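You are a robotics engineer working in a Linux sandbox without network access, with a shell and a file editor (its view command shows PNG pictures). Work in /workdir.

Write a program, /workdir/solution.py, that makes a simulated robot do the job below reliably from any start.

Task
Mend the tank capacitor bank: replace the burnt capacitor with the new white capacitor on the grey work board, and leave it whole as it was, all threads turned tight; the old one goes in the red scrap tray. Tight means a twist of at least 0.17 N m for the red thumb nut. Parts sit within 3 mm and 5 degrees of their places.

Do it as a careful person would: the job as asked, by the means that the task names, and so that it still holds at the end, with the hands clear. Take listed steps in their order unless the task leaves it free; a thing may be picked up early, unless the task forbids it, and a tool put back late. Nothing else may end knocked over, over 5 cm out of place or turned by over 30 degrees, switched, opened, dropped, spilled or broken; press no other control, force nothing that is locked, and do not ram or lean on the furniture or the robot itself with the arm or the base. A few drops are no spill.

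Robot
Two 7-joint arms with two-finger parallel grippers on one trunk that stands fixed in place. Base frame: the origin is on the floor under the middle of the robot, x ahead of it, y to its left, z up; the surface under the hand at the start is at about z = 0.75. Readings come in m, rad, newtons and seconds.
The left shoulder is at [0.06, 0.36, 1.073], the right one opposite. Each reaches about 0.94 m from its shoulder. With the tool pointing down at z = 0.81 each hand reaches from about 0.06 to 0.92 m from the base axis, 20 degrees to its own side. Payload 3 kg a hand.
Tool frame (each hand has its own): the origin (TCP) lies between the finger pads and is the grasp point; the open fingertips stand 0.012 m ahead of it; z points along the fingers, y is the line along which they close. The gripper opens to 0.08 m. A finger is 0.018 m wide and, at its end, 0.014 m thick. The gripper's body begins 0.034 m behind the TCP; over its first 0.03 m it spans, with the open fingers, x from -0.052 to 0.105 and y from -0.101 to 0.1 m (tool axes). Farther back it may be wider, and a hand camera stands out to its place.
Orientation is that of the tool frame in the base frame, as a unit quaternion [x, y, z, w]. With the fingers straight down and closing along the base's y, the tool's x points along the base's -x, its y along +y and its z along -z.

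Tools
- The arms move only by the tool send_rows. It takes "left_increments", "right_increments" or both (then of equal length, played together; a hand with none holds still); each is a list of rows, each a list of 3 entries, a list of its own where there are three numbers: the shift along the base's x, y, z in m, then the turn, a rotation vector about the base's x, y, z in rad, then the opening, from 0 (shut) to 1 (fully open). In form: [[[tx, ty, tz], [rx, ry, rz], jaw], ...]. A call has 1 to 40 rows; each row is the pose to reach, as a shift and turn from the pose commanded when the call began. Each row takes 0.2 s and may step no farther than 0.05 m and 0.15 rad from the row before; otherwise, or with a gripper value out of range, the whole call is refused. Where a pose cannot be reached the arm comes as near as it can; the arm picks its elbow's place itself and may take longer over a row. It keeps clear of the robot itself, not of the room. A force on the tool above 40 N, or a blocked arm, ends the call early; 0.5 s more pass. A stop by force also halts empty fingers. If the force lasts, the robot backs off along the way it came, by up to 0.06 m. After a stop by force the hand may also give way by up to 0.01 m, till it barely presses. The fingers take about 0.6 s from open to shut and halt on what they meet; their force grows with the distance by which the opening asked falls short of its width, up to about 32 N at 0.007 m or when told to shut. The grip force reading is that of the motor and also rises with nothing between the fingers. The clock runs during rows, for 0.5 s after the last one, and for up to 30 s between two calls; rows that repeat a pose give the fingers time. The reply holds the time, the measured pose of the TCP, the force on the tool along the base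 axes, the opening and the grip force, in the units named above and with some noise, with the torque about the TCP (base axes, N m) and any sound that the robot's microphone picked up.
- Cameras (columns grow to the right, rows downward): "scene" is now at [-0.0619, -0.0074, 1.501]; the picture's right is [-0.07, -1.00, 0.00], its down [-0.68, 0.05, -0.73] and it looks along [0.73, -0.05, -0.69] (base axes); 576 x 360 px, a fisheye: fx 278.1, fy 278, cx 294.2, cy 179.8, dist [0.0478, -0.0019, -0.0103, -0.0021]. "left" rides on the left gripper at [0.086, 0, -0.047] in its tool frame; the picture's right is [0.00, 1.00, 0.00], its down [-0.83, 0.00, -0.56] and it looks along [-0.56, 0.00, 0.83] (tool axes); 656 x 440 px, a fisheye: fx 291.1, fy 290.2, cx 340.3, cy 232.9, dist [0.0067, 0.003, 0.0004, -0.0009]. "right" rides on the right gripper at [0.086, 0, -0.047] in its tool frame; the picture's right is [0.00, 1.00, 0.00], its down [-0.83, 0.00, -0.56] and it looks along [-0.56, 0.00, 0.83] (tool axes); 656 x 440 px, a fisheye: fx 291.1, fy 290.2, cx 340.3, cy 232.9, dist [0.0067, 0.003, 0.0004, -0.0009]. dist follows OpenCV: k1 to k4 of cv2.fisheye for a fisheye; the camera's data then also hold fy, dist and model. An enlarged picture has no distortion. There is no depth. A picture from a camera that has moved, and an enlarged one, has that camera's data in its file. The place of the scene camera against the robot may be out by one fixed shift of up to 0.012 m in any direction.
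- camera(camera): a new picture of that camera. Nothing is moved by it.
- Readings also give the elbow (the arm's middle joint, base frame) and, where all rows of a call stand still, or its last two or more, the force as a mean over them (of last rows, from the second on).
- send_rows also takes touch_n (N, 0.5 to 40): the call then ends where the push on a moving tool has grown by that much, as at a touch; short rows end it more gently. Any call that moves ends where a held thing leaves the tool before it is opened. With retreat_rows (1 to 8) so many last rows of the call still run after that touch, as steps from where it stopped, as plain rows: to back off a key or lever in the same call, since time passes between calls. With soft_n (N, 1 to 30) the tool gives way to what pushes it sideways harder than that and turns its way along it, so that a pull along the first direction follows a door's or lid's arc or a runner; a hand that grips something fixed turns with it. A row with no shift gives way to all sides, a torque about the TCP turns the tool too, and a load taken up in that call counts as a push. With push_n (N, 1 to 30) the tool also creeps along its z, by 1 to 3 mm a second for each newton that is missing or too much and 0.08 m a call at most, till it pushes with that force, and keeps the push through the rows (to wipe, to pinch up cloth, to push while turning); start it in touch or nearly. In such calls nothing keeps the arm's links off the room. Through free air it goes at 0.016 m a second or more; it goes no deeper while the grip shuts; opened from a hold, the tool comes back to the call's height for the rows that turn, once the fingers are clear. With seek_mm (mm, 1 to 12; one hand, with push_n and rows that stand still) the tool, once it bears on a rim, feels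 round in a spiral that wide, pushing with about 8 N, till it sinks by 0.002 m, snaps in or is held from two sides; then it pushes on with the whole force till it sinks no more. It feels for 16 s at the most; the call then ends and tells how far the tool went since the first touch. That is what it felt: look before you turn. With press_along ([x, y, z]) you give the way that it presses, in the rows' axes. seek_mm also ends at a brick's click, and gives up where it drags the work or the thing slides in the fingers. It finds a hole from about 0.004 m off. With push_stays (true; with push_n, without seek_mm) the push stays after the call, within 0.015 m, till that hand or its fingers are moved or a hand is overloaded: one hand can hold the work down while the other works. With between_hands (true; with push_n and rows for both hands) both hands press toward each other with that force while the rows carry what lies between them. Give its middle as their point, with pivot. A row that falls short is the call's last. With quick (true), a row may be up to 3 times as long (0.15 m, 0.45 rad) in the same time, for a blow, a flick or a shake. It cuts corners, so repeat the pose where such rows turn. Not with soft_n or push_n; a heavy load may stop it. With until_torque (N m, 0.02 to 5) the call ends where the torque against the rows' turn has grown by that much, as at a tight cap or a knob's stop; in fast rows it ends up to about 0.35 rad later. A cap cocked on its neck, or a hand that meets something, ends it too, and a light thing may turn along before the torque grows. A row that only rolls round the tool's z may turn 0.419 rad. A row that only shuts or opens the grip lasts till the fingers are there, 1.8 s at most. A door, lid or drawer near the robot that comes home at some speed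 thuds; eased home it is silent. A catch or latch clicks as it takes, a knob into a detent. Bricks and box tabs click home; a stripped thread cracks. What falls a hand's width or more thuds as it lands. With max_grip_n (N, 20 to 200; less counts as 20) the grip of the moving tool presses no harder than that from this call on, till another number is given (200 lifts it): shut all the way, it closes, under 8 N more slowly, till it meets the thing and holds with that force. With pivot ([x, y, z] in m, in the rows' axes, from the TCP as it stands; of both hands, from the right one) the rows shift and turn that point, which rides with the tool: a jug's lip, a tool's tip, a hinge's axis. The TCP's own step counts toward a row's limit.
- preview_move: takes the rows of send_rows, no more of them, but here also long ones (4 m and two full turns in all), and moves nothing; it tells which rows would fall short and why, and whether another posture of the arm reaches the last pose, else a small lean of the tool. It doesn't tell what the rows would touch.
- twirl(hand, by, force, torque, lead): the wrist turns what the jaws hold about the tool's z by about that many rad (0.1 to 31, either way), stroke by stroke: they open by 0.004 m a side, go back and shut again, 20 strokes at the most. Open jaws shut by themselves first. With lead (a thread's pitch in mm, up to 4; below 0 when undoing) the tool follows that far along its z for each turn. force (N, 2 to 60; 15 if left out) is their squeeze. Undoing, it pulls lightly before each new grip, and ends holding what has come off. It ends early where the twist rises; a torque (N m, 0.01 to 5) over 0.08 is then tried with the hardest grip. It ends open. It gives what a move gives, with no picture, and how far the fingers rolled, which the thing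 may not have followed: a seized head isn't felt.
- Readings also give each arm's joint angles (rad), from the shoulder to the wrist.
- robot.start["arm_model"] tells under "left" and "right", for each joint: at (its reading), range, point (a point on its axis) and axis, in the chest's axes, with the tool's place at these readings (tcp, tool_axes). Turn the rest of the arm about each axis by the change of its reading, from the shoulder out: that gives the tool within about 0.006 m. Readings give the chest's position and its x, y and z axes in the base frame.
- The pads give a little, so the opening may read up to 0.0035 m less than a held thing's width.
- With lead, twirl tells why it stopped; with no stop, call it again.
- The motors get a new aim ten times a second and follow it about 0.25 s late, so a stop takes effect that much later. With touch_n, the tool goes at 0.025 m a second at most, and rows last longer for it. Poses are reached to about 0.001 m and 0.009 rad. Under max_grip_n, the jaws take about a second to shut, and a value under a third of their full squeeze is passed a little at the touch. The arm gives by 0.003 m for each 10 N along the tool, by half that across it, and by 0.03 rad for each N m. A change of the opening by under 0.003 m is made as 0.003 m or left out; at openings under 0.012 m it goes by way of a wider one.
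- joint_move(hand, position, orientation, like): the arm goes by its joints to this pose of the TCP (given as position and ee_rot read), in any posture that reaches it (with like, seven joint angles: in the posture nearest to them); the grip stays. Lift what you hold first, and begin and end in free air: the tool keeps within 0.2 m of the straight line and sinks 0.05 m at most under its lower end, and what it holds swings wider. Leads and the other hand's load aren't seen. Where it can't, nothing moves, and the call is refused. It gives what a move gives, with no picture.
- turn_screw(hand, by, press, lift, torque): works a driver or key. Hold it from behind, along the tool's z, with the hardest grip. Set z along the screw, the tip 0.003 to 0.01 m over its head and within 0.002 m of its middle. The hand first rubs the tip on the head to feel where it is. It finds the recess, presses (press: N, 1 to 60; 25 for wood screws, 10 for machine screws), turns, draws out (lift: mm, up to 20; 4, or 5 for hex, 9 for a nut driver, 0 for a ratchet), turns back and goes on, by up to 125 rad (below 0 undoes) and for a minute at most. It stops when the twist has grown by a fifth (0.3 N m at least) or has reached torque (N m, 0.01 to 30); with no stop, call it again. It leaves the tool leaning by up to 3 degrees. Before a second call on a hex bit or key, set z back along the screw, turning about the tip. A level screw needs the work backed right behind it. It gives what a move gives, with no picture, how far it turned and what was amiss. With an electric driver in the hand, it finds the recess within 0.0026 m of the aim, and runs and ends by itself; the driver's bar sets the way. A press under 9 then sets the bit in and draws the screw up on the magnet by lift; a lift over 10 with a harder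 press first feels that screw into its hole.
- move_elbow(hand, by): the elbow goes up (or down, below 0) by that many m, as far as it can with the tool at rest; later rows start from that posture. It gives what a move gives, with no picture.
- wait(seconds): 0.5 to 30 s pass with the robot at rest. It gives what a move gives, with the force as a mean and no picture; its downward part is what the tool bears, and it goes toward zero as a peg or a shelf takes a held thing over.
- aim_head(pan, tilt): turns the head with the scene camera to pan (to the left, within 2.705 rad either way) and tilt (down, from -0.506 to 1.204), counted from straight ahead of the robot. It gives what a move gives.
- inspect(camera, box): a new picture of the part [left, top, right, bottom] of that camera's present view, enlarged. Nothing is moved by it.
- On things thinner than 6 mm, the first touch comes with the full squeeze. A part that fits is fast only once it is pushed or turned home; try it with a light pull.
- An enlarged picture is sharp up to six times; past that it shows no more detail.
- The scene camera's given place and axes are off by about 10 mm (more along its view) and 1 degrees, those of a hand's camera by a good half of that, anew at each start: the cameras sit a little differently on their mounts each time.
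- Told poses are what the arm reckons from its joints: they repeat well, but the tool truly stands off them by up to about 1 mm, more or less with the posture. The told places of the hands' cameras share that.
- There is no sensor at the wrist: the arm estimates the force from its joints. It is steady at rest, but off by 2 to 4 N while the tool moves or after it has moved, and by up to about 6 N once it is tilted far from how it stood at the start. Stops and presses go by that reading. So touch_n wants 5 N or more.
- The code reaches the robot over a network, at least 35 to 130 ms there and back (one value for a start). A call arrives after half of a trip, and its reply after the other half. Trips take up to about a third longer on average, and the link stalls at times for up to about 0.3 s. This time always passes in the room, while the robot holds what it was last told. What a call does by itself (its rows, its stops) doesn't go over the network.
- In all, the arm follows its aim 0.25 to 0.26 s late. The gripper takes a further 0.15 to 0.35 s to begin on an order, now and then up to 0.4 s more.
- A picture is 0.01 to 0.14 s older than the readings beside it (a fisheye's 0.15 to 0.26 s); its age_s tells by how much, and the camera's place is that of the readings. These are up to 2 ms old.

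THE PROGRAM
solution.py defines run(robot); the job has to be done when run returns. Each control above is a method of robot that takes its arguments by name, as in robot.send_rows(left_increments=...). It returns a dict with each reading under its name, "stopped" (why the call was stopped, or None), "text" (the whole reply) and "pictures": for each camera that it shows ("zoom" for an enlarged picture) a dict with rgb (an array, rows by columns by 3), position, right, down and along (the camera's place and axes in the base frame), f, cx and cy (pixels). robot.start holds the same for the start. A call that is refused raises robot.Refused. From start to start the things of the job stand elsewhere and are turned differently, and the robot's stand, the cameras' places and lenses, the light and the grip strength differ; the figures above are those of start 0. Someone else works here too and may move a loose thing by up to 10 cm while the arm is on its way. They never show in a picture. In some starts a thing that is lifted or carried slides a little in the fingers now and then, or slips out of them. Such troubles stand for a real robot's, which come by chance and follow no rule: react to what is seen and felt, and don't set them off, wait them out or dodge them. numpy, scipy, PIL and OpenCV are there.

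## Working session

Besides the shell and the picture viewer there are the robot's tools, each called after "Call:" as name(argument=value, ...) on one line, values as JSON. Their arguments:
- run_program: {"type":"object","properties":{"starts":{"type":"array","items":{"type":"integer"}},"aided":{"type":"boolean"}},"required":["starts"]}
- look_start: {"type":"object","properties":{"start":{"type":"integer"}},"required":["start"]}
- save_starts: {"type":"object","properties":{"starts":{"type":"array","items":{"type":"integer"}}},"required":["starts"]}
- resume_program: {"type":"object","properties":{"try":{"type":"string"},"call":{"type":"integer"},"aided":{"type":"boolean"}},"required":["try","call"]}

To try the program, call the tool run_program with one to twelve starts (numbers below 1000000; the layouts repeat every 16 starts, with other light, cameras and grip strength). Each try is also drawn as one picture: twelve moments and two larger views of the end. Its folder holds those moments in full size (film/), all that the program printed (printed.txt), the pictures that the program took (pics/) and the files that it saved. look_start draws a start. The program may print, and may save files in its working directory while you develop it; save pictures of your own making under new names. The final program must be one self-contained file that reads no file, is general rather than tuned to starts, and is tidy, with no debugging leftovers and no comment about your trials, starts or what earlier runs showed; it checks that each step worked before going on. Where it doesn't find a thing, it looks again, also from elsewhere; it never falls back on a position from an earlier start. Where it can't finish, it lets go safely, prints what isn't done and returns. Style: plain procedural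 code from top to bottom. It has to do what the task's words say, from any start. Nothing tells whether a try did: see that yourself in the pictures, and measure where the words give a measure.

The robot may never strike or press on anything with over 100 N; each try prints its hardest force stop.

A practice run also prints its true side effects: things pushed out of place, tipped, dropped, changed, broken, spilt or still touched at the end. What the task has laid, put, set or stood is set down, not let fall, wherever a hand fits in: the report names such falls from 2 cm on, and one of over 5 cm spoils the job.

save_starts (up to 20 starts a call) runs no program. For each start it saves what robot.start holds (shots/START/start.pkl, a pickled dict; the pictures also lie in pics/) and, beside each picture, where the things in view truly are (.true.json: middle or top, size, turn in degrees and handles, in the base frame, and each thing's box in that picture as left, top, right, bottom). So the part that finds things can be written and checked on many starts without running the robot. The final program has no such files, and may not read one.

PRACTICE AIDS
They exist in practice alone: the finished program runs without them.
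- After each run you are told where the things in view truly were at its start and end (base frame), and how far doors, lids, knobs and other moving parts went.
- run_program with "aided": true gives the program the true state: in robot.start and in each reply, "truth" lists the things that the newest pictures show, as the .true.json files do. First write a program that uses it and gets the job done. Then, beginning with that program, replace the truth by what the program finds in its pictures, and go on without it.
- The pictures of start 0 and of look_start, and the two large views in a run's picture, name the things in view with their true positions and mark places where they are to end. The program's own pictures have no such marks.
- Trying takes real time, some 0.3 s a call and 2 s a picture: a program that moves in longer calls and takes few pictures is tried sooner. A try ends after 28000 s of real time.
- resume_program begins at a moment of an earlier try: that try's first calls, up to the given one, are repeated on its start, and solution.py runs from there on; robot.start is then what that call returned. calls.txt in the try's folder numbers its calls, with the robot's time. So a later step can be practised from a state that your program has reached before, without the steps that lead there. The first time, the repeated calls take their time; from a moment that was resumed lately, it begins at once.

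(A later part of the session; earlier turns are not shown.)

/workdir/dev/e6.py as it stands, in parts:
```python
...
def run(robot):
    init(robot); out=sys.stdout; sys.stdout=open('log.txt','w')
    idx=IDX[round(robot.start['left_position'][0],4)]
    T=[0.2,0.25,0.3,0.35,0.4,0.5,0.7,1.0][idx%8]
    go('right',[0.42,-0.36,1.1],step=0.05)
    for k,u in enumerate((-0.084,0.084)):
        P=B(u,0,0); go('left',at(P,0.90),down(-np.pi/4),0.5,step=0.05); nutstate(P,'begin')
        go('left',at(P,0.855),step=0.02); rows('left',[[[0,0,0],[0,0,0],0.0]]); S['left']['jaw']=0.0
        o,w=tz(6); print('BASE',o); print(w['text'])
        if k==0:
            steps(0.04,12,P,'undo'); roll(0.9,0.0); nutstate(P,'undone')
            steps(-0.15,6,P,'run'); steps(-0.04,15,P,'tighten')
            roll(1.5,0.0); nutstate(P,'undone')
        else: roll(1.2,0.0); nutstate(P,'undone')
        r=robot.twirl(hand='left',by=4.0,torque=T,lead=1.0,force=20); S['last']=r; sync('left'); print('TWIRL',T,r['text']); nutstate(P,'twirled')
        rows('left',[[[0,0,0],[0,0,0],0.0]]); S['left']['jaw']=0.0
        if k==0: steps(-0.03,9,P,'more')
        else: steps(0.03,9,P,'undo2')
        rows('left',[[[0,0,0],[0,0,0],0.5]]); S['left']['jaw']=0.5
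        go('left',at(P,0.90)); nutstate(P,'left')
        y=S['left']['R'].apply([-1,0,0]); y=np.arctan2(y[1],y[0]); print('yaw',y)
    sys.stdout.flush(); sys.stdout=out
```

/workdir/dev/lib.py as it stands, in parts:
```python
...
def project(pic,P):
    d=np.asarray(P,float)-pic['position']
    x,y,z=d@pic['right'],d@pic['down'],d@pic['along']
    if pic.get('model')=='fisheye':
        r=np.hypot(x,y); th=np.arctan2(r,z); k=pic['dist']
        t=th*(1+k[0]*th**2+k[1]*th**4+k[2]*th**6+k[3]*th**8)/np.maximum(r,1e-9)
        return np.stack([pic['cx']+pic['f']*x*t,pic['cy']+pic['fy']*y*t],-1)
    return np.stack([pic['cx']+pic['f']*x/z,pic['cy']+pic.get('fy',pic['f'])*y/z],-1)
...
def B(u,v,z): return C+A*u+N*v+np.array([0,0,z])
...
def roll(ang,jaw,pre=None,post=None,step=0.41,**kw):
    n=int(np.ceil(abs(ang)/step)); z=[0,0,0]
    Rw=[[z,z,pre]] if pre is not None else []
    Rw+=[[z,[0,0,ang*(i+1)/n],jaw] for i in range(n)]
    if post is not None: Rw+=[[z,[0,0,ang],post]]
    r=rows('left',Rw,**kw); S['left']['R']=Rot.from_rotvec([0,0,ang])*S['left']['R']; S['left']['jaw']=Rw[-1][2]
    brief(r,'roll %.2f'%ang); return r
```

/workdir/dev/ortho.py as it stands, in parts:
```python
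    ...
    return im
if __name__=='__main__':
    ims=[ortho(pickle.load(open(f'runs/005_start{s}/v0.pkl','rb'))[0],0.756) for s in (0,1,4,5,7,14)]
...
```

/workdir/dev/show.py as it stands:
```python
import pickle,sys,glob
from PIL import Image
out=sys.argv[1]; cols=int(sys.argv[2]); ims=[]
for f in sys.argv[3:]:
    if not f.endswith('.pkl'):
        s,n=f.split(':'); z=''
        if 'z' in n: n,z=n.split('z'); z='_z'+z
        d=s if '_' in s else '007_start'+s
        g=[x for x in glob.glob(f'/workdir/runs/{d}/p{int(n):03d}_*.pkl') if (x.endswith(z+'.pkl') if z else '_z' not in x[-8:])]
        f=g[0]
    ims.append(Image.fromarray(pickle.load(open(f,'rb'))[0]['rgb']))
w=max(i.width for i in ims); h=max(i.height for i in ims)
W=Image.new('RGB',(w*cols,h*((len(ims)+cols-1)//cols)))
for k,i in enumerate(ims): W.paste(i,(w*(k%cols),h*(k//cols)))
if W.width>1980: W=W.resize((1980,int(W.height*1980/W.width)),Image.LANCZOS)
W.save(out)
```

View /workdir/m.png

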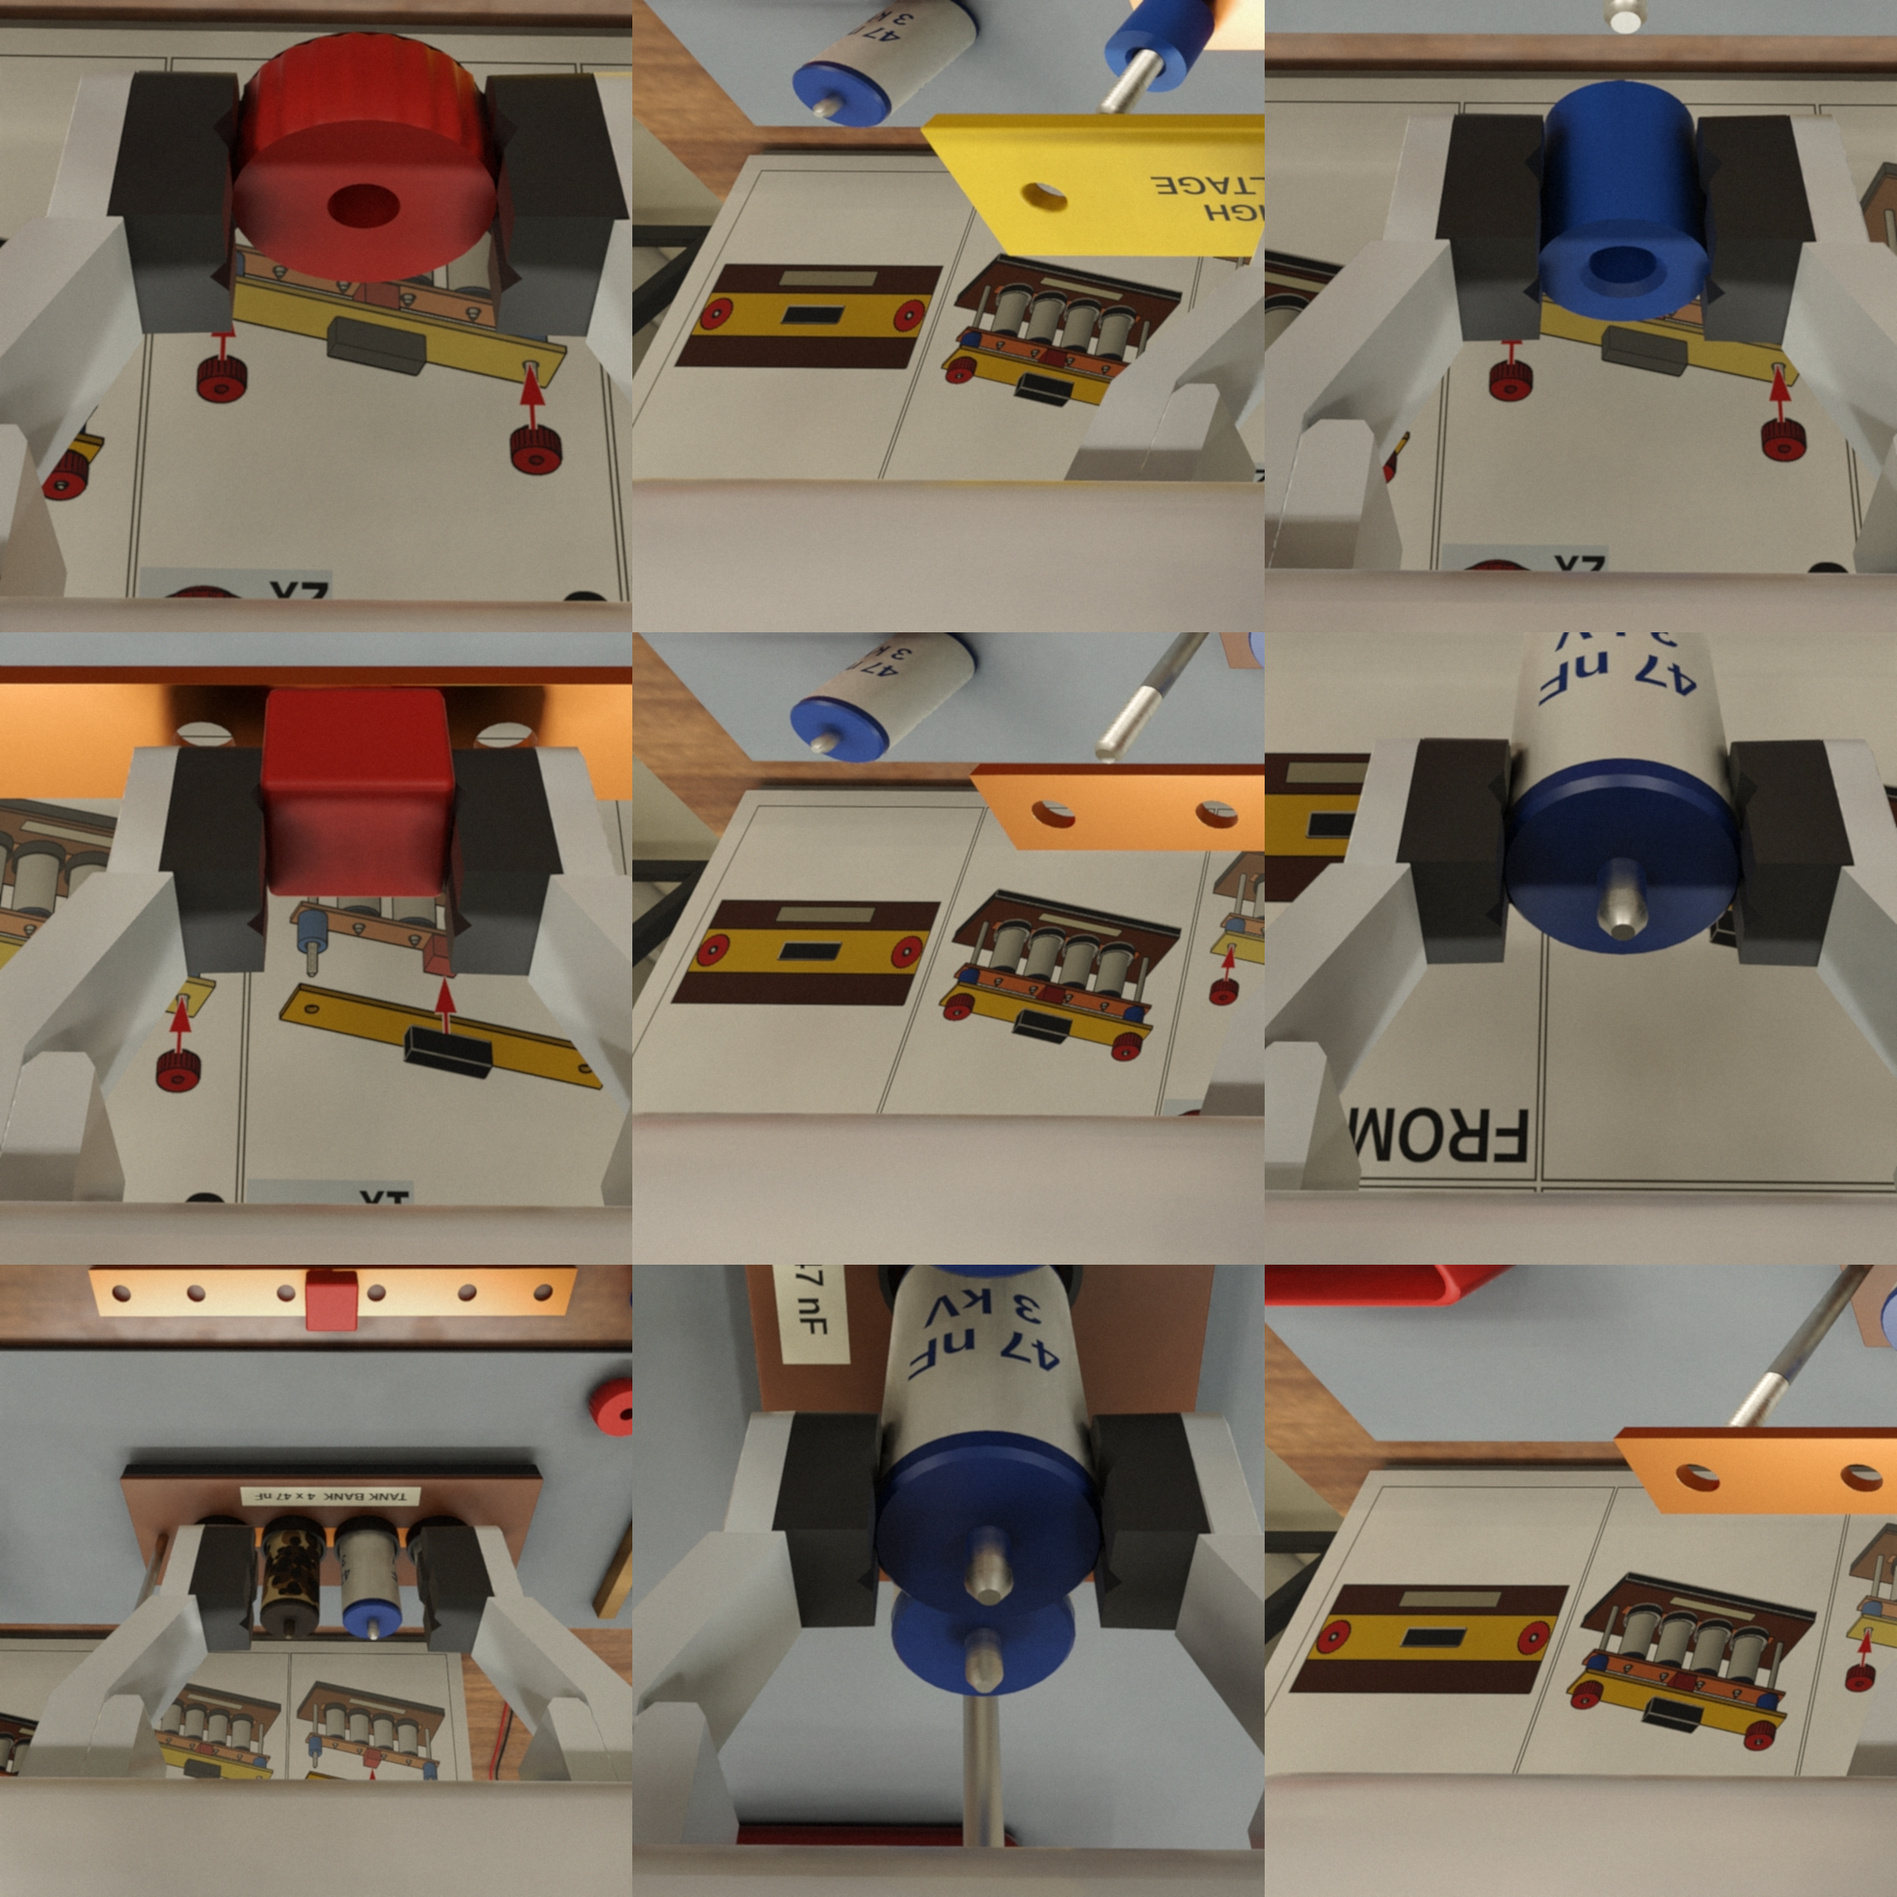

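```bash
cd /workdir; python3 - <<'E'
import pickle,numpy as np,sys
sys.path.insert(0,'dev')
from lib import *
import cv2
# colour statistics at the true places, white-balanced on the board
def col(pic,P,r=1):
    u,v=np.round(project(pic,P)).astype(int); return pic['rgb'][v-r:v+r+1,u-r:u+r+1].reshape(-1,3).mean(0)
for s in (2,3,5,6,7,8,9,13):
    import glob
    out=[]
    for tag in ('001_over','*_open','*_bar2_over','*_nut2_over'):
        f=sorted(glob.glob(f'runs/007_start{s}/p{tag}.pkl'))
        if not f: continue
        pic,r=pickle.load(open(f[0],'rb'))
        out.append((np.round(col(pic,B(-0.12,-0.09,0.756),2)).astype(int).tolist(),np.round(col(pic,B(0.1,-0.09,0.756),2)).astype(int).tolist()))
    print(s,out)
E
python3 dev/show.py m.png 4 2:42 5:42 6:42 9:42 2:51 5:51 6:51 9:51 2:69 5:69 6:69 9:69 13:42 13:51 8:42 7:69
```

```text
2 [([187, 183, 170], [187, 183, 169]), ([180, 175, 163], [82, 38, 32]), ([196, 190, 177], [86, 40, 34]), ([182, 178, 165], [179, 175, 162])]
3 [([138, 139, 135], [135, 135, 131]), ([122, 124, 121], [114, 116, 112]), ([139, 141, 137], [131, 133, 130]), ([132, 134, 130], [132, 132, 129])]
5 [([89, 82, 75], [95, 88, 80]), ([115, 118, 116], [106, 108, 106]), ([109, 111, 108], [98, 101, 99]), ([94, 96, 93], [106, 109, 107])]
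6 [([76, 53, 38], [93, 61, 40]), ([68, 67, 68], [61, 60, 60]), ([88, 90, 92], [83, 84, 86]), ([76, 76, 76], [65, 64, 63])]
7 [([116, 120, 117], [114, 118, 115]), ([111, 114, 112], [106, 110, 108]), ([115, 118, 116], [110, 114, 112]), ([116, 120, 117], [112, 116, 113])]
8 [([110, 116, 119], [111, 117, 121]), ([121, 126, 131], [105, 112, 116]), ([114, 119, 123], [100, 106, 109]), ([111, 117, 121], [102, 109, 112])]
9 [([147, 153, 158], [144, 150, 154]), ([146, 152, 156], [195, 133, 73]), ([158, 164, 168], [210, 142, 78]), ([154, 160, 164], [155, 161, 165])]
13 [([137, 141, 148], [151, 155, 163]), ([146, 150, 156], [156, 159, 167]), ([147, 151, 158], [145, 149, 156]), ([148, 152, 159], [144, 149, 155])]
```

View /workdir/m.png

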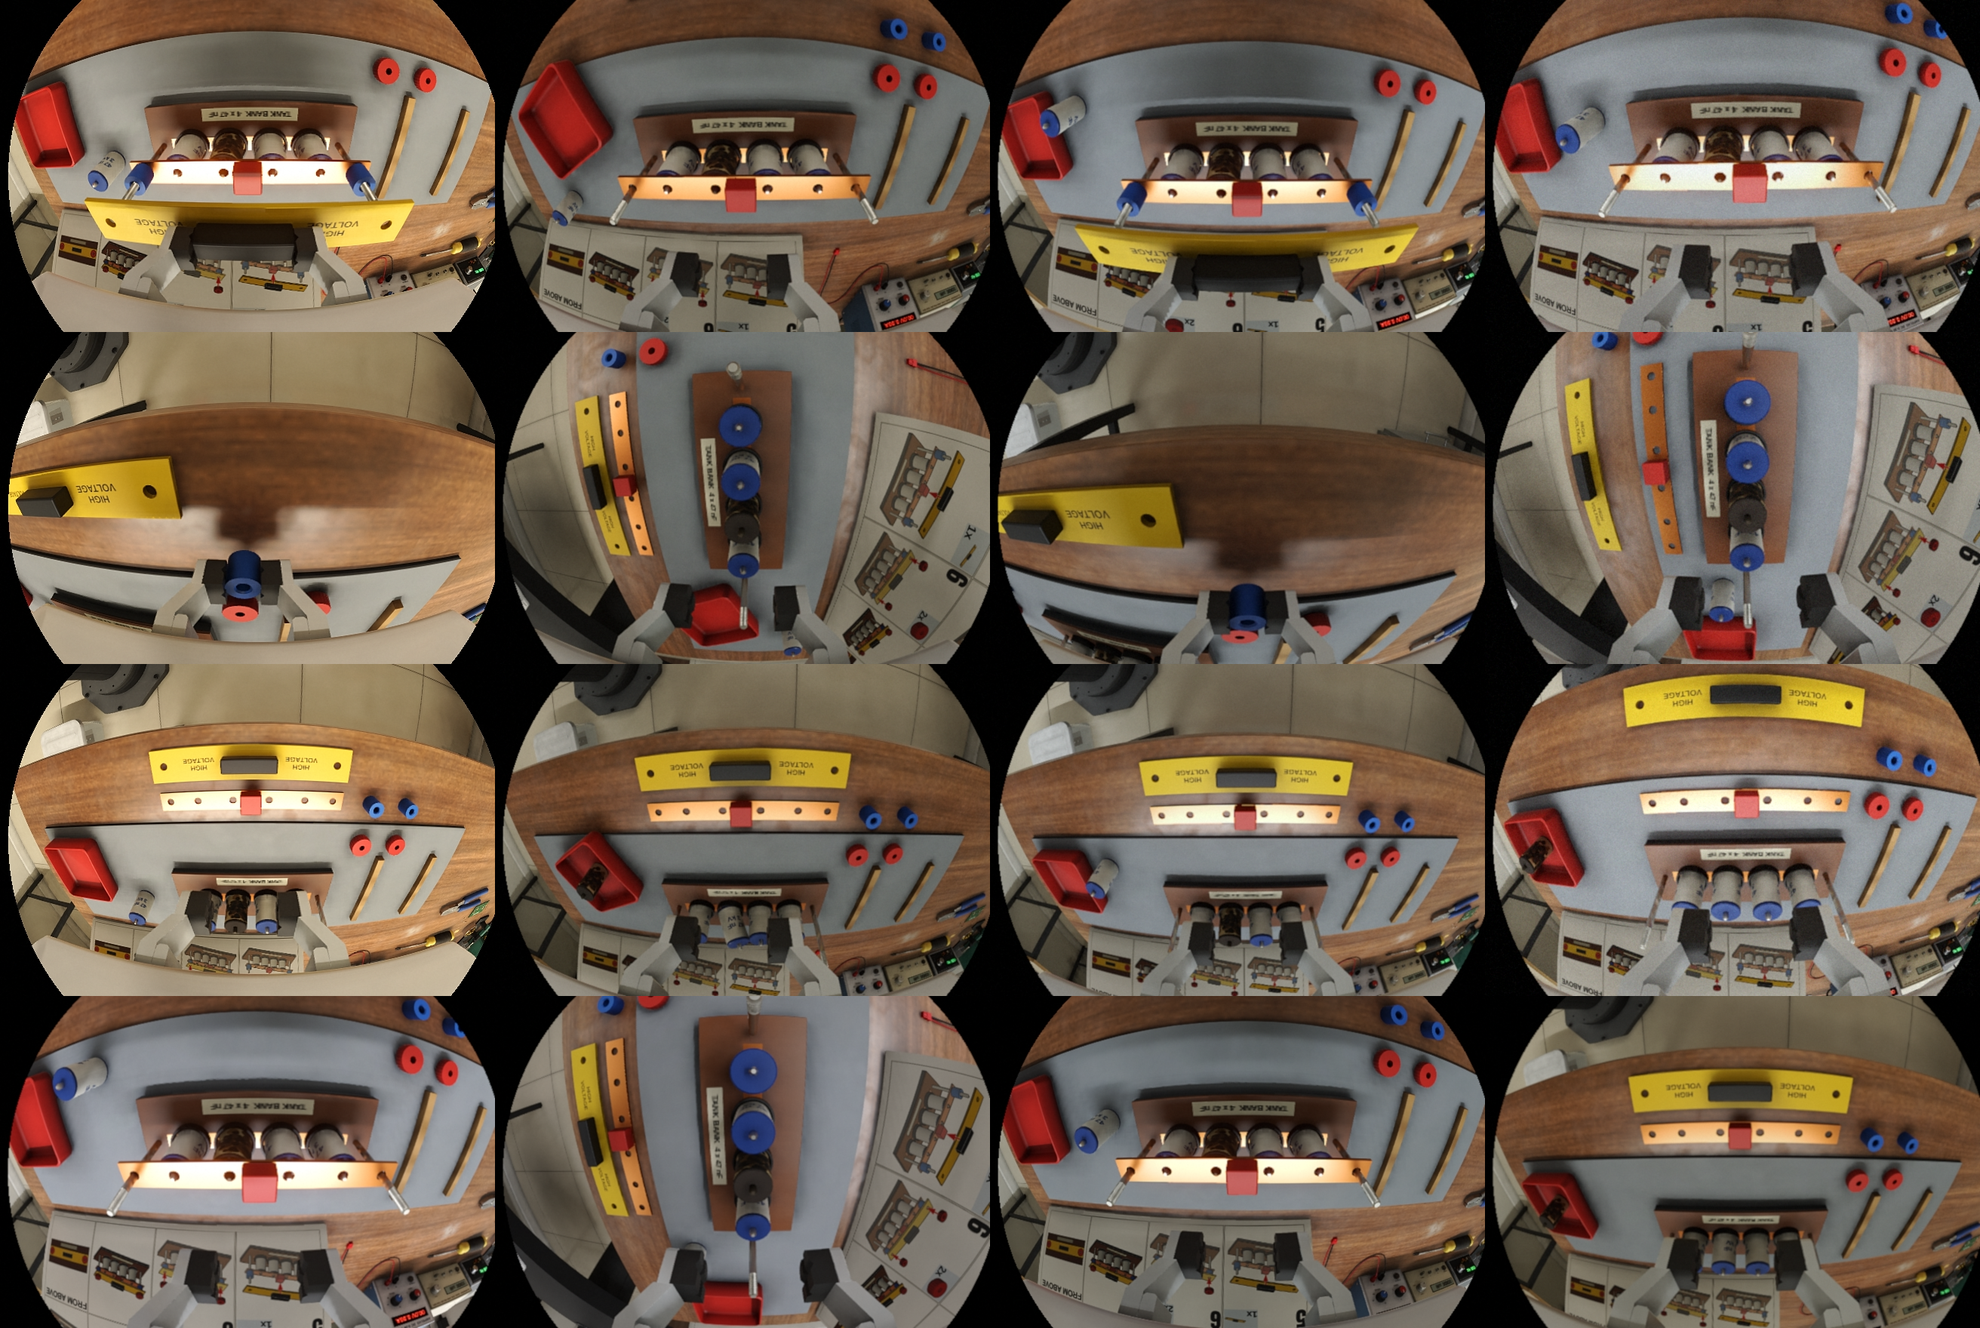

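```bash
mkdir -p /workdir/src; cd /workdir; cat > dev/v0.py <<'E'
import numpy as np, cv2
from scipy.spatial.transform import Rotation
UP=np.array([0.,0.,1.])
def pose(position=(0,0,0),turn=(0,0,0)):
    T=np.eye(4); T[:3,:3]=Rotation.from_rotvec(turn).as_matrix(); T[:3,3]=position; return T
def carry(T,p): return np.asarray(p)@T[:3,:3].T+T[:3,3]
def unit(v): return v/np.maximum(np.linalg.norm(v,axis=-1,keepdims=True),1e-12)
def prism(corners,low,high,colour):
    corners=np.array(corners,float); count=len(corners)
    bottom=np.c_[corners,np.full(count,low)]; top=np.c_[corners,np.full(count,high)]
    sides=unit(np.cross(np.roll(top,-1,0)-top,UP))
    points,ways,faces=[],[],[]
    for i in range(count):
        j=(i+1)%count
        for a,b,other in ((top[i],top[j],UP),(bottom[i],bottom[j],-UP),(bottom[i],top[i],sides[i-1])):
            n=int(np.clip(np.ceil(np.linalg.norm(b-a)/0.003),1,50))
            points+=[a+(b-a)*(k+.5)/n for k in range(n)]; ways+=[unit(b-a)]*n; faces+=[(sides[i],other)]*n
    return dict(points=np.array(points),ways=np.array(ways),faces=np.array(faces),colour=colour,
      normals=np.vstack([sides,UP,-UP]),offsets=np.r_[(sides*top).sum(1),high,-low])
def disc(d,low,high,colour,x=0.):
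    a=np.arange(24)*np.pi/12; r=d/2*1.006
    return prism(np.c_[x+r*np.cos(a),r*np.sin(a)],low,high,colour)
def block(x0,x1,y0,y1,low,high,colour): return prism([(x0,y0),(x1,y0),(x1,y1),(x0,y1)],low,high,colour)
def slab(l,w,low,high,colour): return block(-l/2,l/2,-w/2,w/2,low,high,colour)
def project(pic,P):
    x,y,z=np.moveaxis((P-pic['eye'])@pic['axes'],-1,0)
    r=np.maximum(np.hypot(x,y),1e-9); a=np.arctan2(r,z)
    if pic.get('model')=='fisheye': s=a*np.polyval([*pic['dist'][::-1],1],a*a)/r
    else: s=1/np.maximum(z,1e-6)
    return np.stack([pic['cx']+pic['f']*x*s,pic['cy']+pic.get('fy',pic['f'])*y*s],-1)
def colours(pic,P):
    uv=project(pic,P).astype(np.float32)
    return cv2.remap(pic['image'],uv[...,0],uv[...,1],cv2.INTER_LINEAR)
def ramp(x,a,b): return np.clip((x-a)/(b-a),0,1)
def likeness(rgb,colour):
    r,g,b=np.moveaxis(rgb,-1,0); top=rgb.max(-1); sat=(top-rgb.min(-1))/(top+0.03)
    hue=np.degrees(np.arctan2(1.732*(g-b),2*r-g-b))
    mid,span,low,high={'red':(0,10,.35,.5),'yellow':(51,12,.35,.5),'blue':(-132,28,.14,.26),'brown':(14,22,.12,.25)}[colour]
    return ramp(np.abs(hue-mid),span+5,span-2)*ramp(sat,low,high)
def outline(solid,T,eye):
    e=carry(np.linalg.inv(T),eye); sight=solid['points']-e
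    facing=(solid['faces']*sight[:,None]).sum(-1)<0
    k=facing[:,0]!=facing[:,1]
    n=unit(np.cross(solid['ways'][k],sight[k])); n*=np.sign((n*solid['faces'][k].sum(1)).sum(1))[:,None]
    return carry(T,solid['points'][k]),n@T[:3,:3].T
def hidden(P,eye,solid,T):
    I=np.linalg.inv(T); e=carry(I,eye); d=(carry(I,P)-e)@solid['normals'].T; gap=solid['offsets']-solid['normals']@e
    t=gap/np.where(np.abs(d)<1e-12,1e-12,d)
    return np.where(d<0,t,0).max(1)<np.minimum(np.where(d>=0,t,1).min(1),0.995)
def edges(pic,solid,T,reach,blockers=()):
    P,n=outline(solid,T,pic['eye']); uv=project(pic,P); h,w=pic['image'].shape[:2]
    k=(uv>4).all(1)&(uv<(w-5,h-5)).all(1)
    for s,S in blockers:
        if s is not solid or not np.allclose(S,T): k&=~hidden(P+n*0.0007,pic['eye'],s,S)
    P,n=P[k],n[k]
    if not len(P): return P,n,np.zeros(0),np.zeros(0,bool)
    px=np.linalg.norm(P-pic['eye'],axis=1)/pic['f']
    step=np.maximum(px*0.5,1e-4); gap=GAP; m=int(reach/np.median(step))+gap+2
    s=np.arange(-m,m+1)*step[:,None]
    rgb=colours(pic,P[:,None]+n[:,None]*s[...,None]); like=likeness(rgb,solid['colour'])
    inner,outer=rgb[:,:-2*gap],rgb[:,2*gap:]; s=s[:,gap:-gap]
    jump=np.linalg.norm(inner-outer,axis=-1)
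    score=like[:,:-2*gap]*(1.15-like[:,2*gap:])*np.sqrt(jump)*(1-0.5*(s/s[:,-1:])**2)
    i=score.argmax(1); row=np.arange(len(P)); found=score[row,i]>0.15
    win=rgb[row[:,None],i[:,None]+np.arange(2*gap+1)]**GAMMA
    d=win[:,0]-win[:,-1]; share=((win-win[:,-1:])*d[:,None]).sum(-1)/np.maximum((d*d).sum(-1),1e-9)[:,None]
    off=s[row,i]+(np.clip(share,0,1).sum(1)-0.5-gap)*step
    return P,n,off,found
GAP=5; GAMMA=1.0
NOM=pose(); NOM[:3,:3]=np.array([[0,1,0],[-0.8269,0,-0.5624],[-0.5624,0,0.8269]]).T; NOM[:3,3]=[0.086,0,-0.047]
def prepare(pic,tool,mount,gain=1):
    q=dict(pic); q['image']=(pic['rgb']/255*gain).astype(np.float32); q['tool']=tool
    q['told']=(np.array(pic['position']),np.array([pic['right'],pic['down'],pic['along']]).T); remount(q,mount); return q
def remount(q,mount):
    R=q['tool'][:3,:3]; q['eye']=q['told'][0]+R@mount[:3]; q['axes']=Rotation.from_rotvec(R@mount[3:]).as_matrix()@q['told'][1]
def tool_of(pic):
    T=pose(); T[:3,:3]=np.array([pic['right'],pic['down'],pic['along']]).T; T[:3,3]=pic['position']; return T@np.linalg.inv(NOM)
def nudge(T,x):
    T=T.copy(); T[:3,3]+=x[:3]; T[:3,:3]=Rotation.from_rotvec(x[3:6]).as_matrix()@T[:3,:3]; return T
def draw(pic,things,scale=2):
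    im=cv2.resize(np.ascontiguousarray(pic['rgb']),None,fx=scale,fy=scale,interpolation=cv2.INTER_CUBIC)
    for s,T in things:
        P,n=outline(s,T,pic['eye'])
        for u,v in project(pic,P):
            if abs(u)<2e3 and abs(v)<2e3: cv2.circle(im,(int(((u+.5)*scale-.5)*16),int(((v+.5)*scale-.5)*16)),12,(0,255,0),-1,cv2.LINE_AA,4)
    return im
E
cat > dev/t_cal.py <<'E'
import sys,pickle,time; sys.path.insert(0,'dev')
import v0; from v0 import *
from PIL import Image
C=np.array([0.7636,0.0567,0.756]); TRUE=pose(C,(0,0,np.pi/4))
nuts=[disc(0.025,0.0848,0.0978,'red',x) for x in(-.084,.084)]
base=slab(.196,.08,0,.010,'brown'); guard=[slab(.196,.034,.081,.085,'yellow'),slab(.05,.014,.085,.1,None)]
caps=[disc(.029,.01,.06,None,x) for x in(-.054,-.018,.018,.054)]
def calib(pics,solids,T,verbose=False):
    mount=np.zeros(6)
    for reach in (.012,.009,.006,.004,.003,.002,.0015,.0015):
        A,b=[],[]; stats=[]
        for q in pics:
            remount(q,mount); R=q['tool'][:3,:3]
            for s in solids:
                P,n,off,ok=edges(q,s,T,reach,[(x,T) for x in nuts+guard+caps]); P,n,off=P[ok],n[ok],off[ok]
                A.append(np.c_[n,np.cross(P-T[:3,3],n),-n@R,-np.cross(P-q['eye'],n)@R]); b.append(off); stats.append((len(off),np.median(off) if len(off) else 0,np.std(off) if len(off) else 0))
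        A=np.vstack(A); b=np.concatenate(b); x=np.zeros(12)
        prior=1/np.array([1,1,1e-5,1e-6,1e-6,1,.01,.01,.01,.03,.03,.03])**2*.0003**2
        for it in range(6):
            w=1/(1+((b-A@x)/(reach/5))**2)
            x=np.linalg.solve(A.T@(A*w[:,None])+np.diag(prior),A.T@(w*b)-prior*np.r_[np.zeros(6),mount])
        T=nudge(T,x); mount=mount+x[6:]
    for q in pics: remount(q,mount)
    if verbose: print([(a,round(m*1e3,2),round(s*1e3,2)) for a,m,s in stats])
    return mount,T
if __name__=='__main__':
  for s in (0,1,4,5,7,9,12,14):
    pics=[]
    for k in range(6):
        p=pickle.load(open(f'runs/005_start{s}/v{k}.pkl','rb'))[0]; pics.append(prepare(p,tool_of(p),np.zeros(6)))
    t=time.time()
    for solids in (nuts,nuts+[base],nuts+[guard[0]]):
        mount,T=calib(pics,solids,TRUE,s in(0,1) and len(solids)>2)
        print(s,np.round(mount[:3]*1e3,2),np.round(np.degrees(mount[3:]),2),np.round((T[:3,3]-C)*1e3,2),round(np.degrees(np.arctan2(T[1,0],T[0,0]))-45,2),round(time.time()-t,2))
    if s==0:
        ims=[draw(pics[k],[(x,T) for x in nuts+guard+[base]],3)[150:1100,300:1900] for k in (2,3)]; Image.fromarray(np.vstack(ims)).save('m.png')
E
python3 dev/t_cal.py
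```

```text
0 [1.13 5.21 1.23] [ 0.21 -0.11  0.35] [ 0.   -0.72 -0.  ] -0.62 0.09
[(58, np.float64(-0.24), np.float64(0.77)), (58, np.float64(-0.76), np.float64(1.25)), (92, np.float64(0.15), np.float64(1.1)), (32, np.float64(0.01), np.float64(1.14)), (48, np.float64(-0.64), np.float64(0.8)), (92, np.float64(0.11), np.float64(0.81)), (43, np.float64(-0.5), np.float64(0.74)), (37, np.float64(0.01), np.float64(0.66)), (94, np.float64(-0.18), np.float64(1.51)), (46, np.float64(-0.68), np.float64(0.51)), (13, np.float64(-0.45), np.float64(1.0)), (140, np.float64(-0.01), np.float64(0.71)), (20, np.float64(-0.16), np.float64(0.62)), (0, 0.0, 0.0), (77, np.float64(0.57), np.float64(0.82)), (42, np.float64(-0.31), np.float64(0.48)), (40, np.float64(-1.38), np.float64(0.85)), (94, np.float64(0.39), np.float64(0.38))]
0 [-2.05  5.16  0.7 ] [-0.29  1.13  1.03] [ 0.86 -1.58 -0.  ] -1.51 0.28
[(58, np.float64(-0.13), np.float64(0.88)), (58, np.float64(-0.7), np.float64(1.16)), (90, np.float64(-0.25), np.float64(0.71)), (24, np.float64(0.31), np.float64(1.7)), (48, np.float64(-0.31), np.float64(0.48)), (87, np.float64(-0.13), np.float64(0.5)), (43, np.float64(-0.4), np.float64(0.8)), (38, np.float64(-0.15), np.float64(0.71)), (88, np.float64(-0.33), np.float64(0.4)), (48, np.float64(-0.7), np.float64(0.44)), (36, np.float64(-0.15), np.float64(0.61)), (118, np.float64(-0.03), np.float64(0.27)), (22, np.float64(-0.29), np.float64(0.52)), (0, 0.0, 0.0), (64, np.float64(-0.16), np.float64(0.65)), (43, np.float64(-0.2), np.float64(0.62)), (37, np.float64(0.01), np.float64(0.52)), (91, np.float64(-0.09), np.float64(0.4))]
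0 [2.18 5.34 1.16] [ 0.22 -0.27  0.2 ] [ 0.14 -0.41 -0.  ] -0.57 0.45
1 [-6.78 -4.77 -4.05] [-0.12  1.81  0.56] [0.97 0.24 0.  ] -0.59 0.1
[(58, np.float64(-0.19), np.float64(0.83)), (48, np.float64(0.02), np.float64(1.11)), (93, np.float64(0.32), np.float64(0.84)), (37, np.float64(-0.22), np.float64(0.98)), (50, np.float64(-0.64), np.float64(0.57)), (91, np.float64(0.0), np.float64(1.09)), (50, np.float64(-0.86), np.float64(0.67)), (38, np.float64(-1.18), np.float64(0.89)), (94, np.float64(-0.25), np.float64(0.91)), (52, np.float64(-1.0), np.float64(0.69)), (38, np.float64(-1.53), np.float64(0.72)), (143, np.float64(0.29), np.float64(0.4)), (47, np.float64(-0.76), np.float64(0.43)), (0, 0.0, 0.0), (77, np.float64(0.47), np.float64(0.39)), (47, np.float64(-0.34), np.float64(0.52)), (38, np.float64(-0.09), np.float64(0.54)), (94, np.float64(-0.05), np.float64(1.06))]
1 [-4.42 -4.28 -2.11] [0.06 0.94 0.56] [ 1.51 -0.36  0.  ] -0.65 0.28
[(58, np.float64(-0.32), np.float64(0.86)), (39, np.float64(0.93), np.float64(1.53)), (90, np.float64(-0.42), np.float64(0.65)), (37, np.float64(0.1), np.float64(0.65)), (53, np.float64(-0.3), np.float64(0.74)), (87, np.float64(-0.11), np.float64(0.3)), (54, np.float64(-0.49), np.float64(0.51)), (36, np.float64(0.52), np.float64(1.03)), (91, np.float64(-0.05), np.float64(0.59)), (56, np.float64(-0.67), np.float64(0.47)), (38, np.float64(-1.81), np.float64(0.94)), (114, np.float64(0.05), np.float64(0.61)), (41, np.float64(-0.14), np.float64(0.41)), (0, 0.0, 0.0), (62, np.float64(0.07), np.float64(0.25)), (44, np.float64(-0.03), np.float64(0.58)), (37, np.float64(0.03), np.float64(0.57)), (88, np.float64(-0.32), np.float64(0.23))]
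1 [-5.43 -5.9  -4.55] [-0.39  1.59  0.11] [1.03 0.31 0.  ] -0.42 0.46
4 [ 2.04 -3.24 -4.24] [-0.02  0.18 -1.02] [-0.55  1.42 -0.  ] 0.8 0.1
4 [ 0.61 -2.76 -3.69] [-0.33  0.64 -0.31] [ 0.24  0.55 -0.  ] -0.09 0.28
4 [ 3.86 -2.99 -2.95] [-0.02 -0.66 -1.01] [-0.38  1.61 -0.  ] 0.77 0.46
5 [ 6.37  9.27 -4.33] [-0.    0.73 -0.43] [ 0.37  0.21 -0.  ] 0.73 0.1
5 [ 5.96  8.27 -2.48] [-0.48  0.7  -0.42] [0.4  0.28 0.  ] 0.49 0.27
5 [ 6.74  8.94 -4.42] [-0.11  0.69 -0.51] [ 0.43  0.28 -0.  ] 0.73 0.45
7 [-7.23  2.05 -1.64] [ 0.51  1.26 -0.92] [0.65 1.38 0.  ] 0.48 0.1
7 [-7.46  2.17  0.24] [ 0.13  0.9  -0.16] [1.58 0.42 0.  ] -0.47 0.27
7 [-5.52  1.46 -1.88] [ 0.37  0.91 -1.12] [0.54 1.45 0.  ] 0.64 0.45
9 [-10.58  -1.05   3.51] [-0.76  0.41  2.77] [ 2.69 -3.9   0.  ] -2.76 0.1
9 [-10.85  -1.55   4.04] [-0.66  0.5   2.43] [ 2.28 -3.72  0.  ] -2.51 0.27
9 [-10.37  -2.04   3.47] [-0.84  0.34  2.1 ] [ 2.   -3.13  0.  ] -2.01 0.46
12 [ 1.41 -4.05 -2.94] [-0.68  0.27  0.79] [ 2.29 -0.95  0.  ] -1.67 0.1
12 [-1.46 -2.29 -3.61] [-0.37  1.31  1.53] [ 2.6  -1.94  0.  ] -1.9 0.27
12 [ 1.47 -4.34 -3.53] [-0.79  0.36  0.88] [ 2.35 -0.84  0.  ] -1.64 0.44
14 [  4.93  -2.11 -10.71] [ 0.28  1.59 -0.4 ] [-0.79 -0.19 -0.  ] 0.38 0.1
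14 [ 1.92 -2.19 -9.42] [0.08 2.33 0.09] [ 0.09 -1.64  0.  ] -0.39 0.27
14 [  7.17  -2.4  -10.49] [ 0.13  1.05 -0.36] [-0.33 -0.58  0.  ] 0.06 0.45
```

View /workdir/m.png

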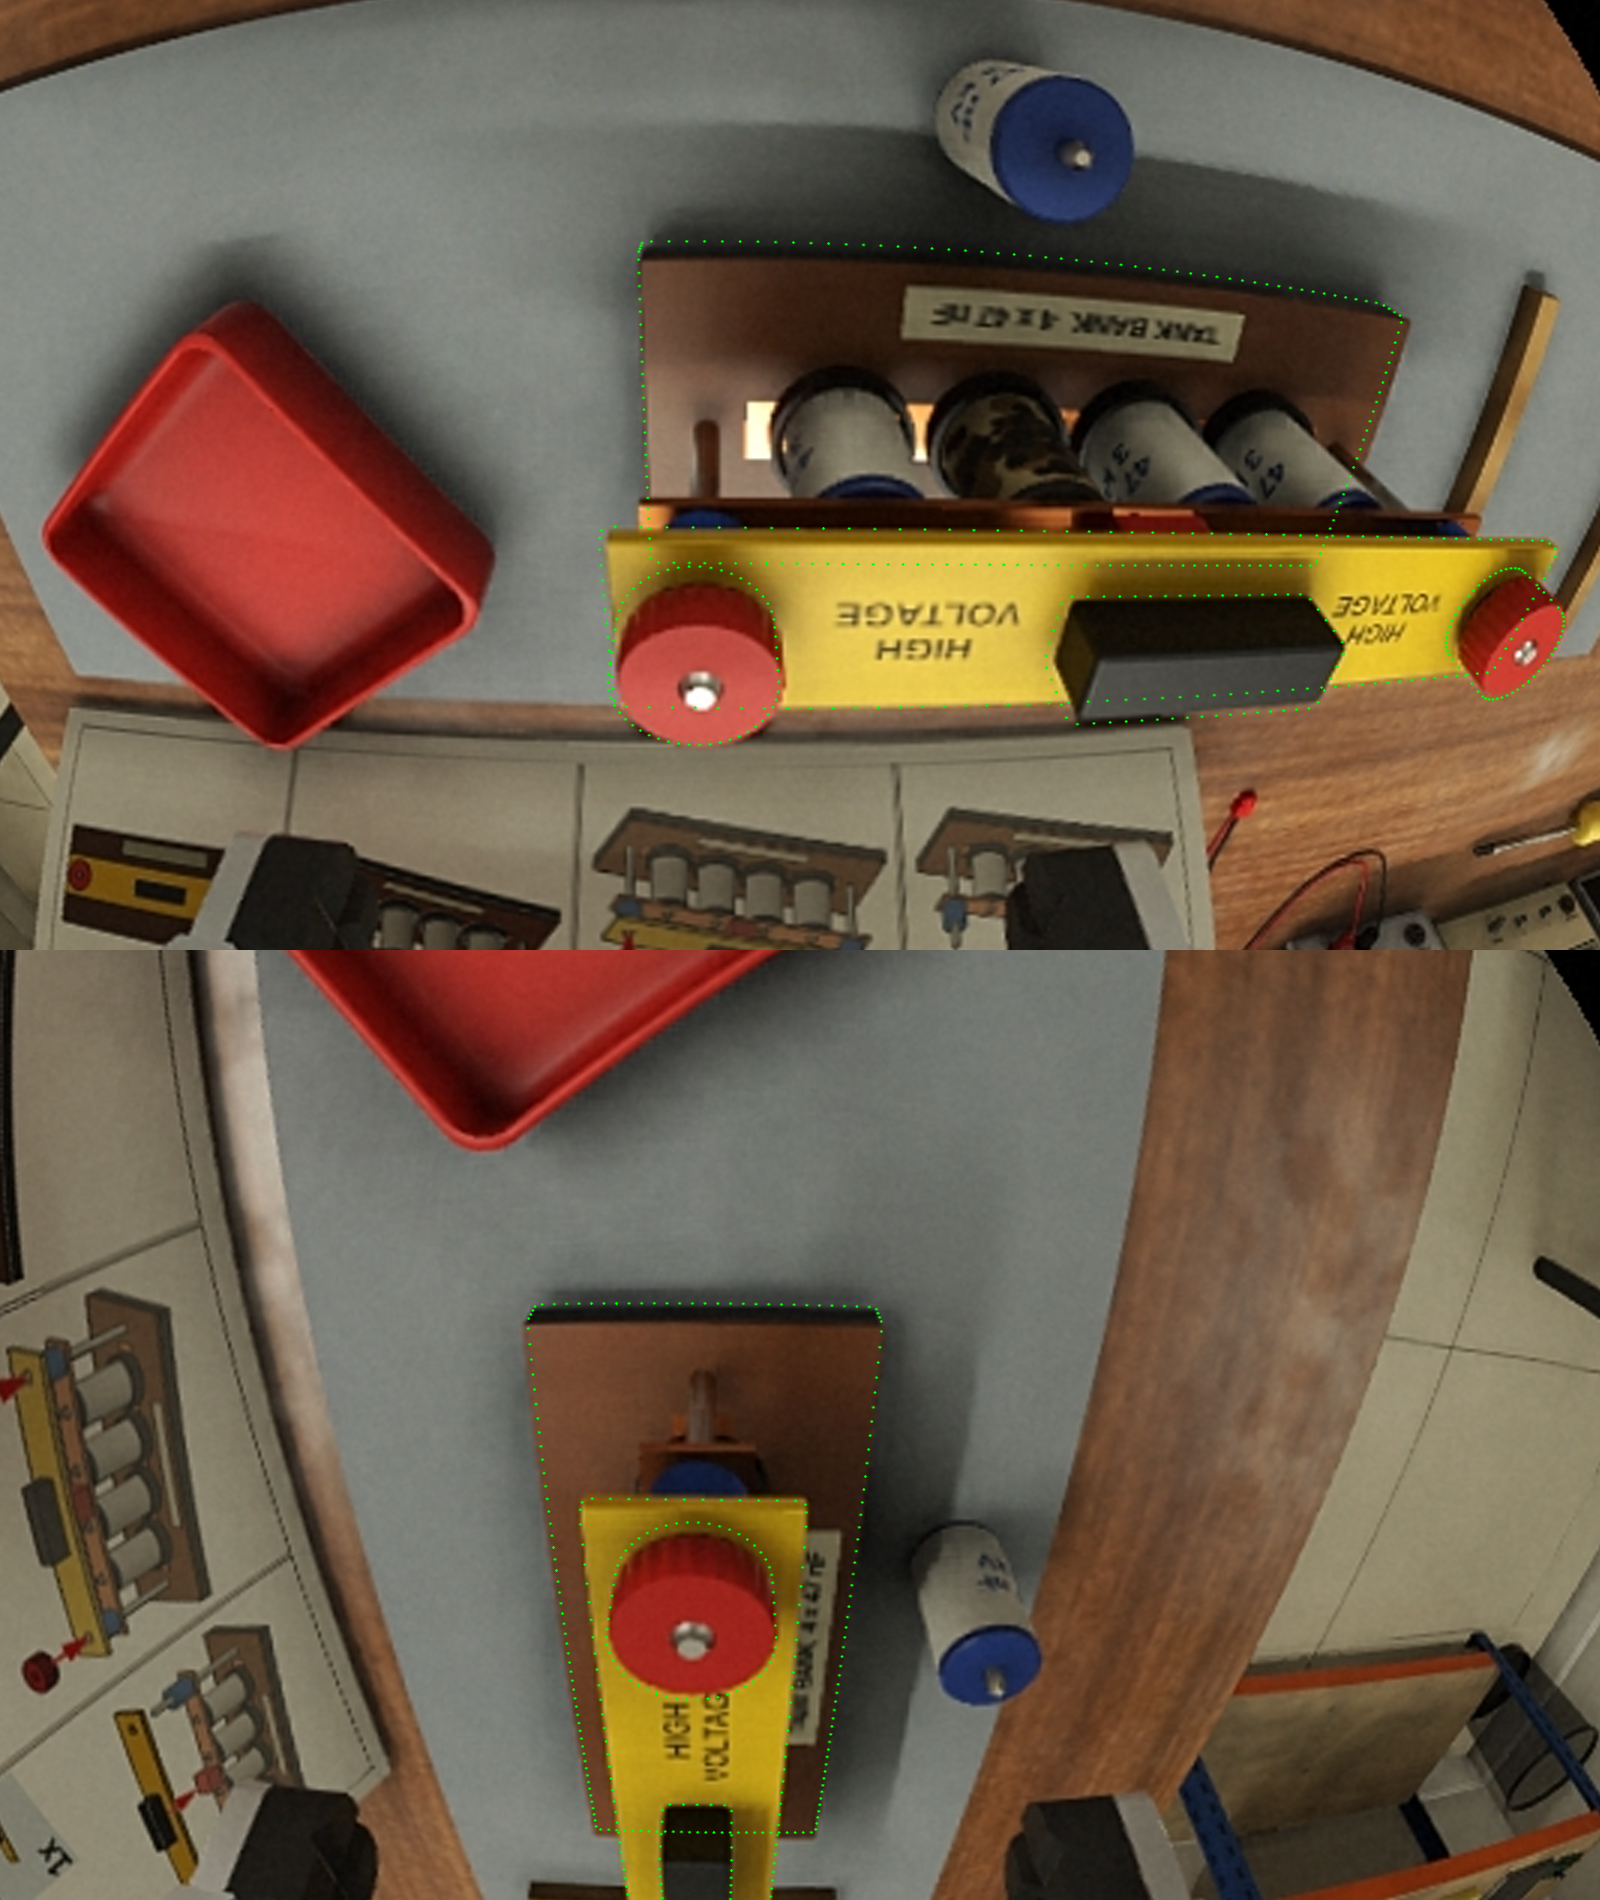

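```bash
cd /workdir; python3 dev/show.py m.png 3 runs/005_start0/v0f.pkl runs/005_start0/v2f.pkl runs/005_start0/v3f.pkl 3:101z0 3:102z0 3:61z0 3:69z0 3:26z0 3:55z0 2>&1 | tail -1; ls runs/005_start0/*.pkl | tr '\n' ' '
```

```text
FileNotFoundError: [Errno 2] No such file or directory: 'runs/005_start0/v2f.pkl'
runs/005_start0/v0.pkl runs/005_start0/v0f.pkl runs/005_start0/v0n.pkl runs/005_start0/v1.pkl runs/005_start0/v1f.pkl runs/005_start0/v1n.pkl runs/005_start0/v2.pkl runs/005_start0/v2n.pkl runs/005_start0/v3.pkl runs/005_start0/v3n.pkl runs/005_start0/v4.pkl runs/005_start0/v4n.pkl runs/005_start0/v5.pkl runs/005_start0/v5f.pkl runs/005_start0/v5n.pkl runs/005_start0/v6.pkl runs/005_start0/v6n.pkl runs/005_start0/v7.pkl runs/005_start0/v7n.pkl 
```

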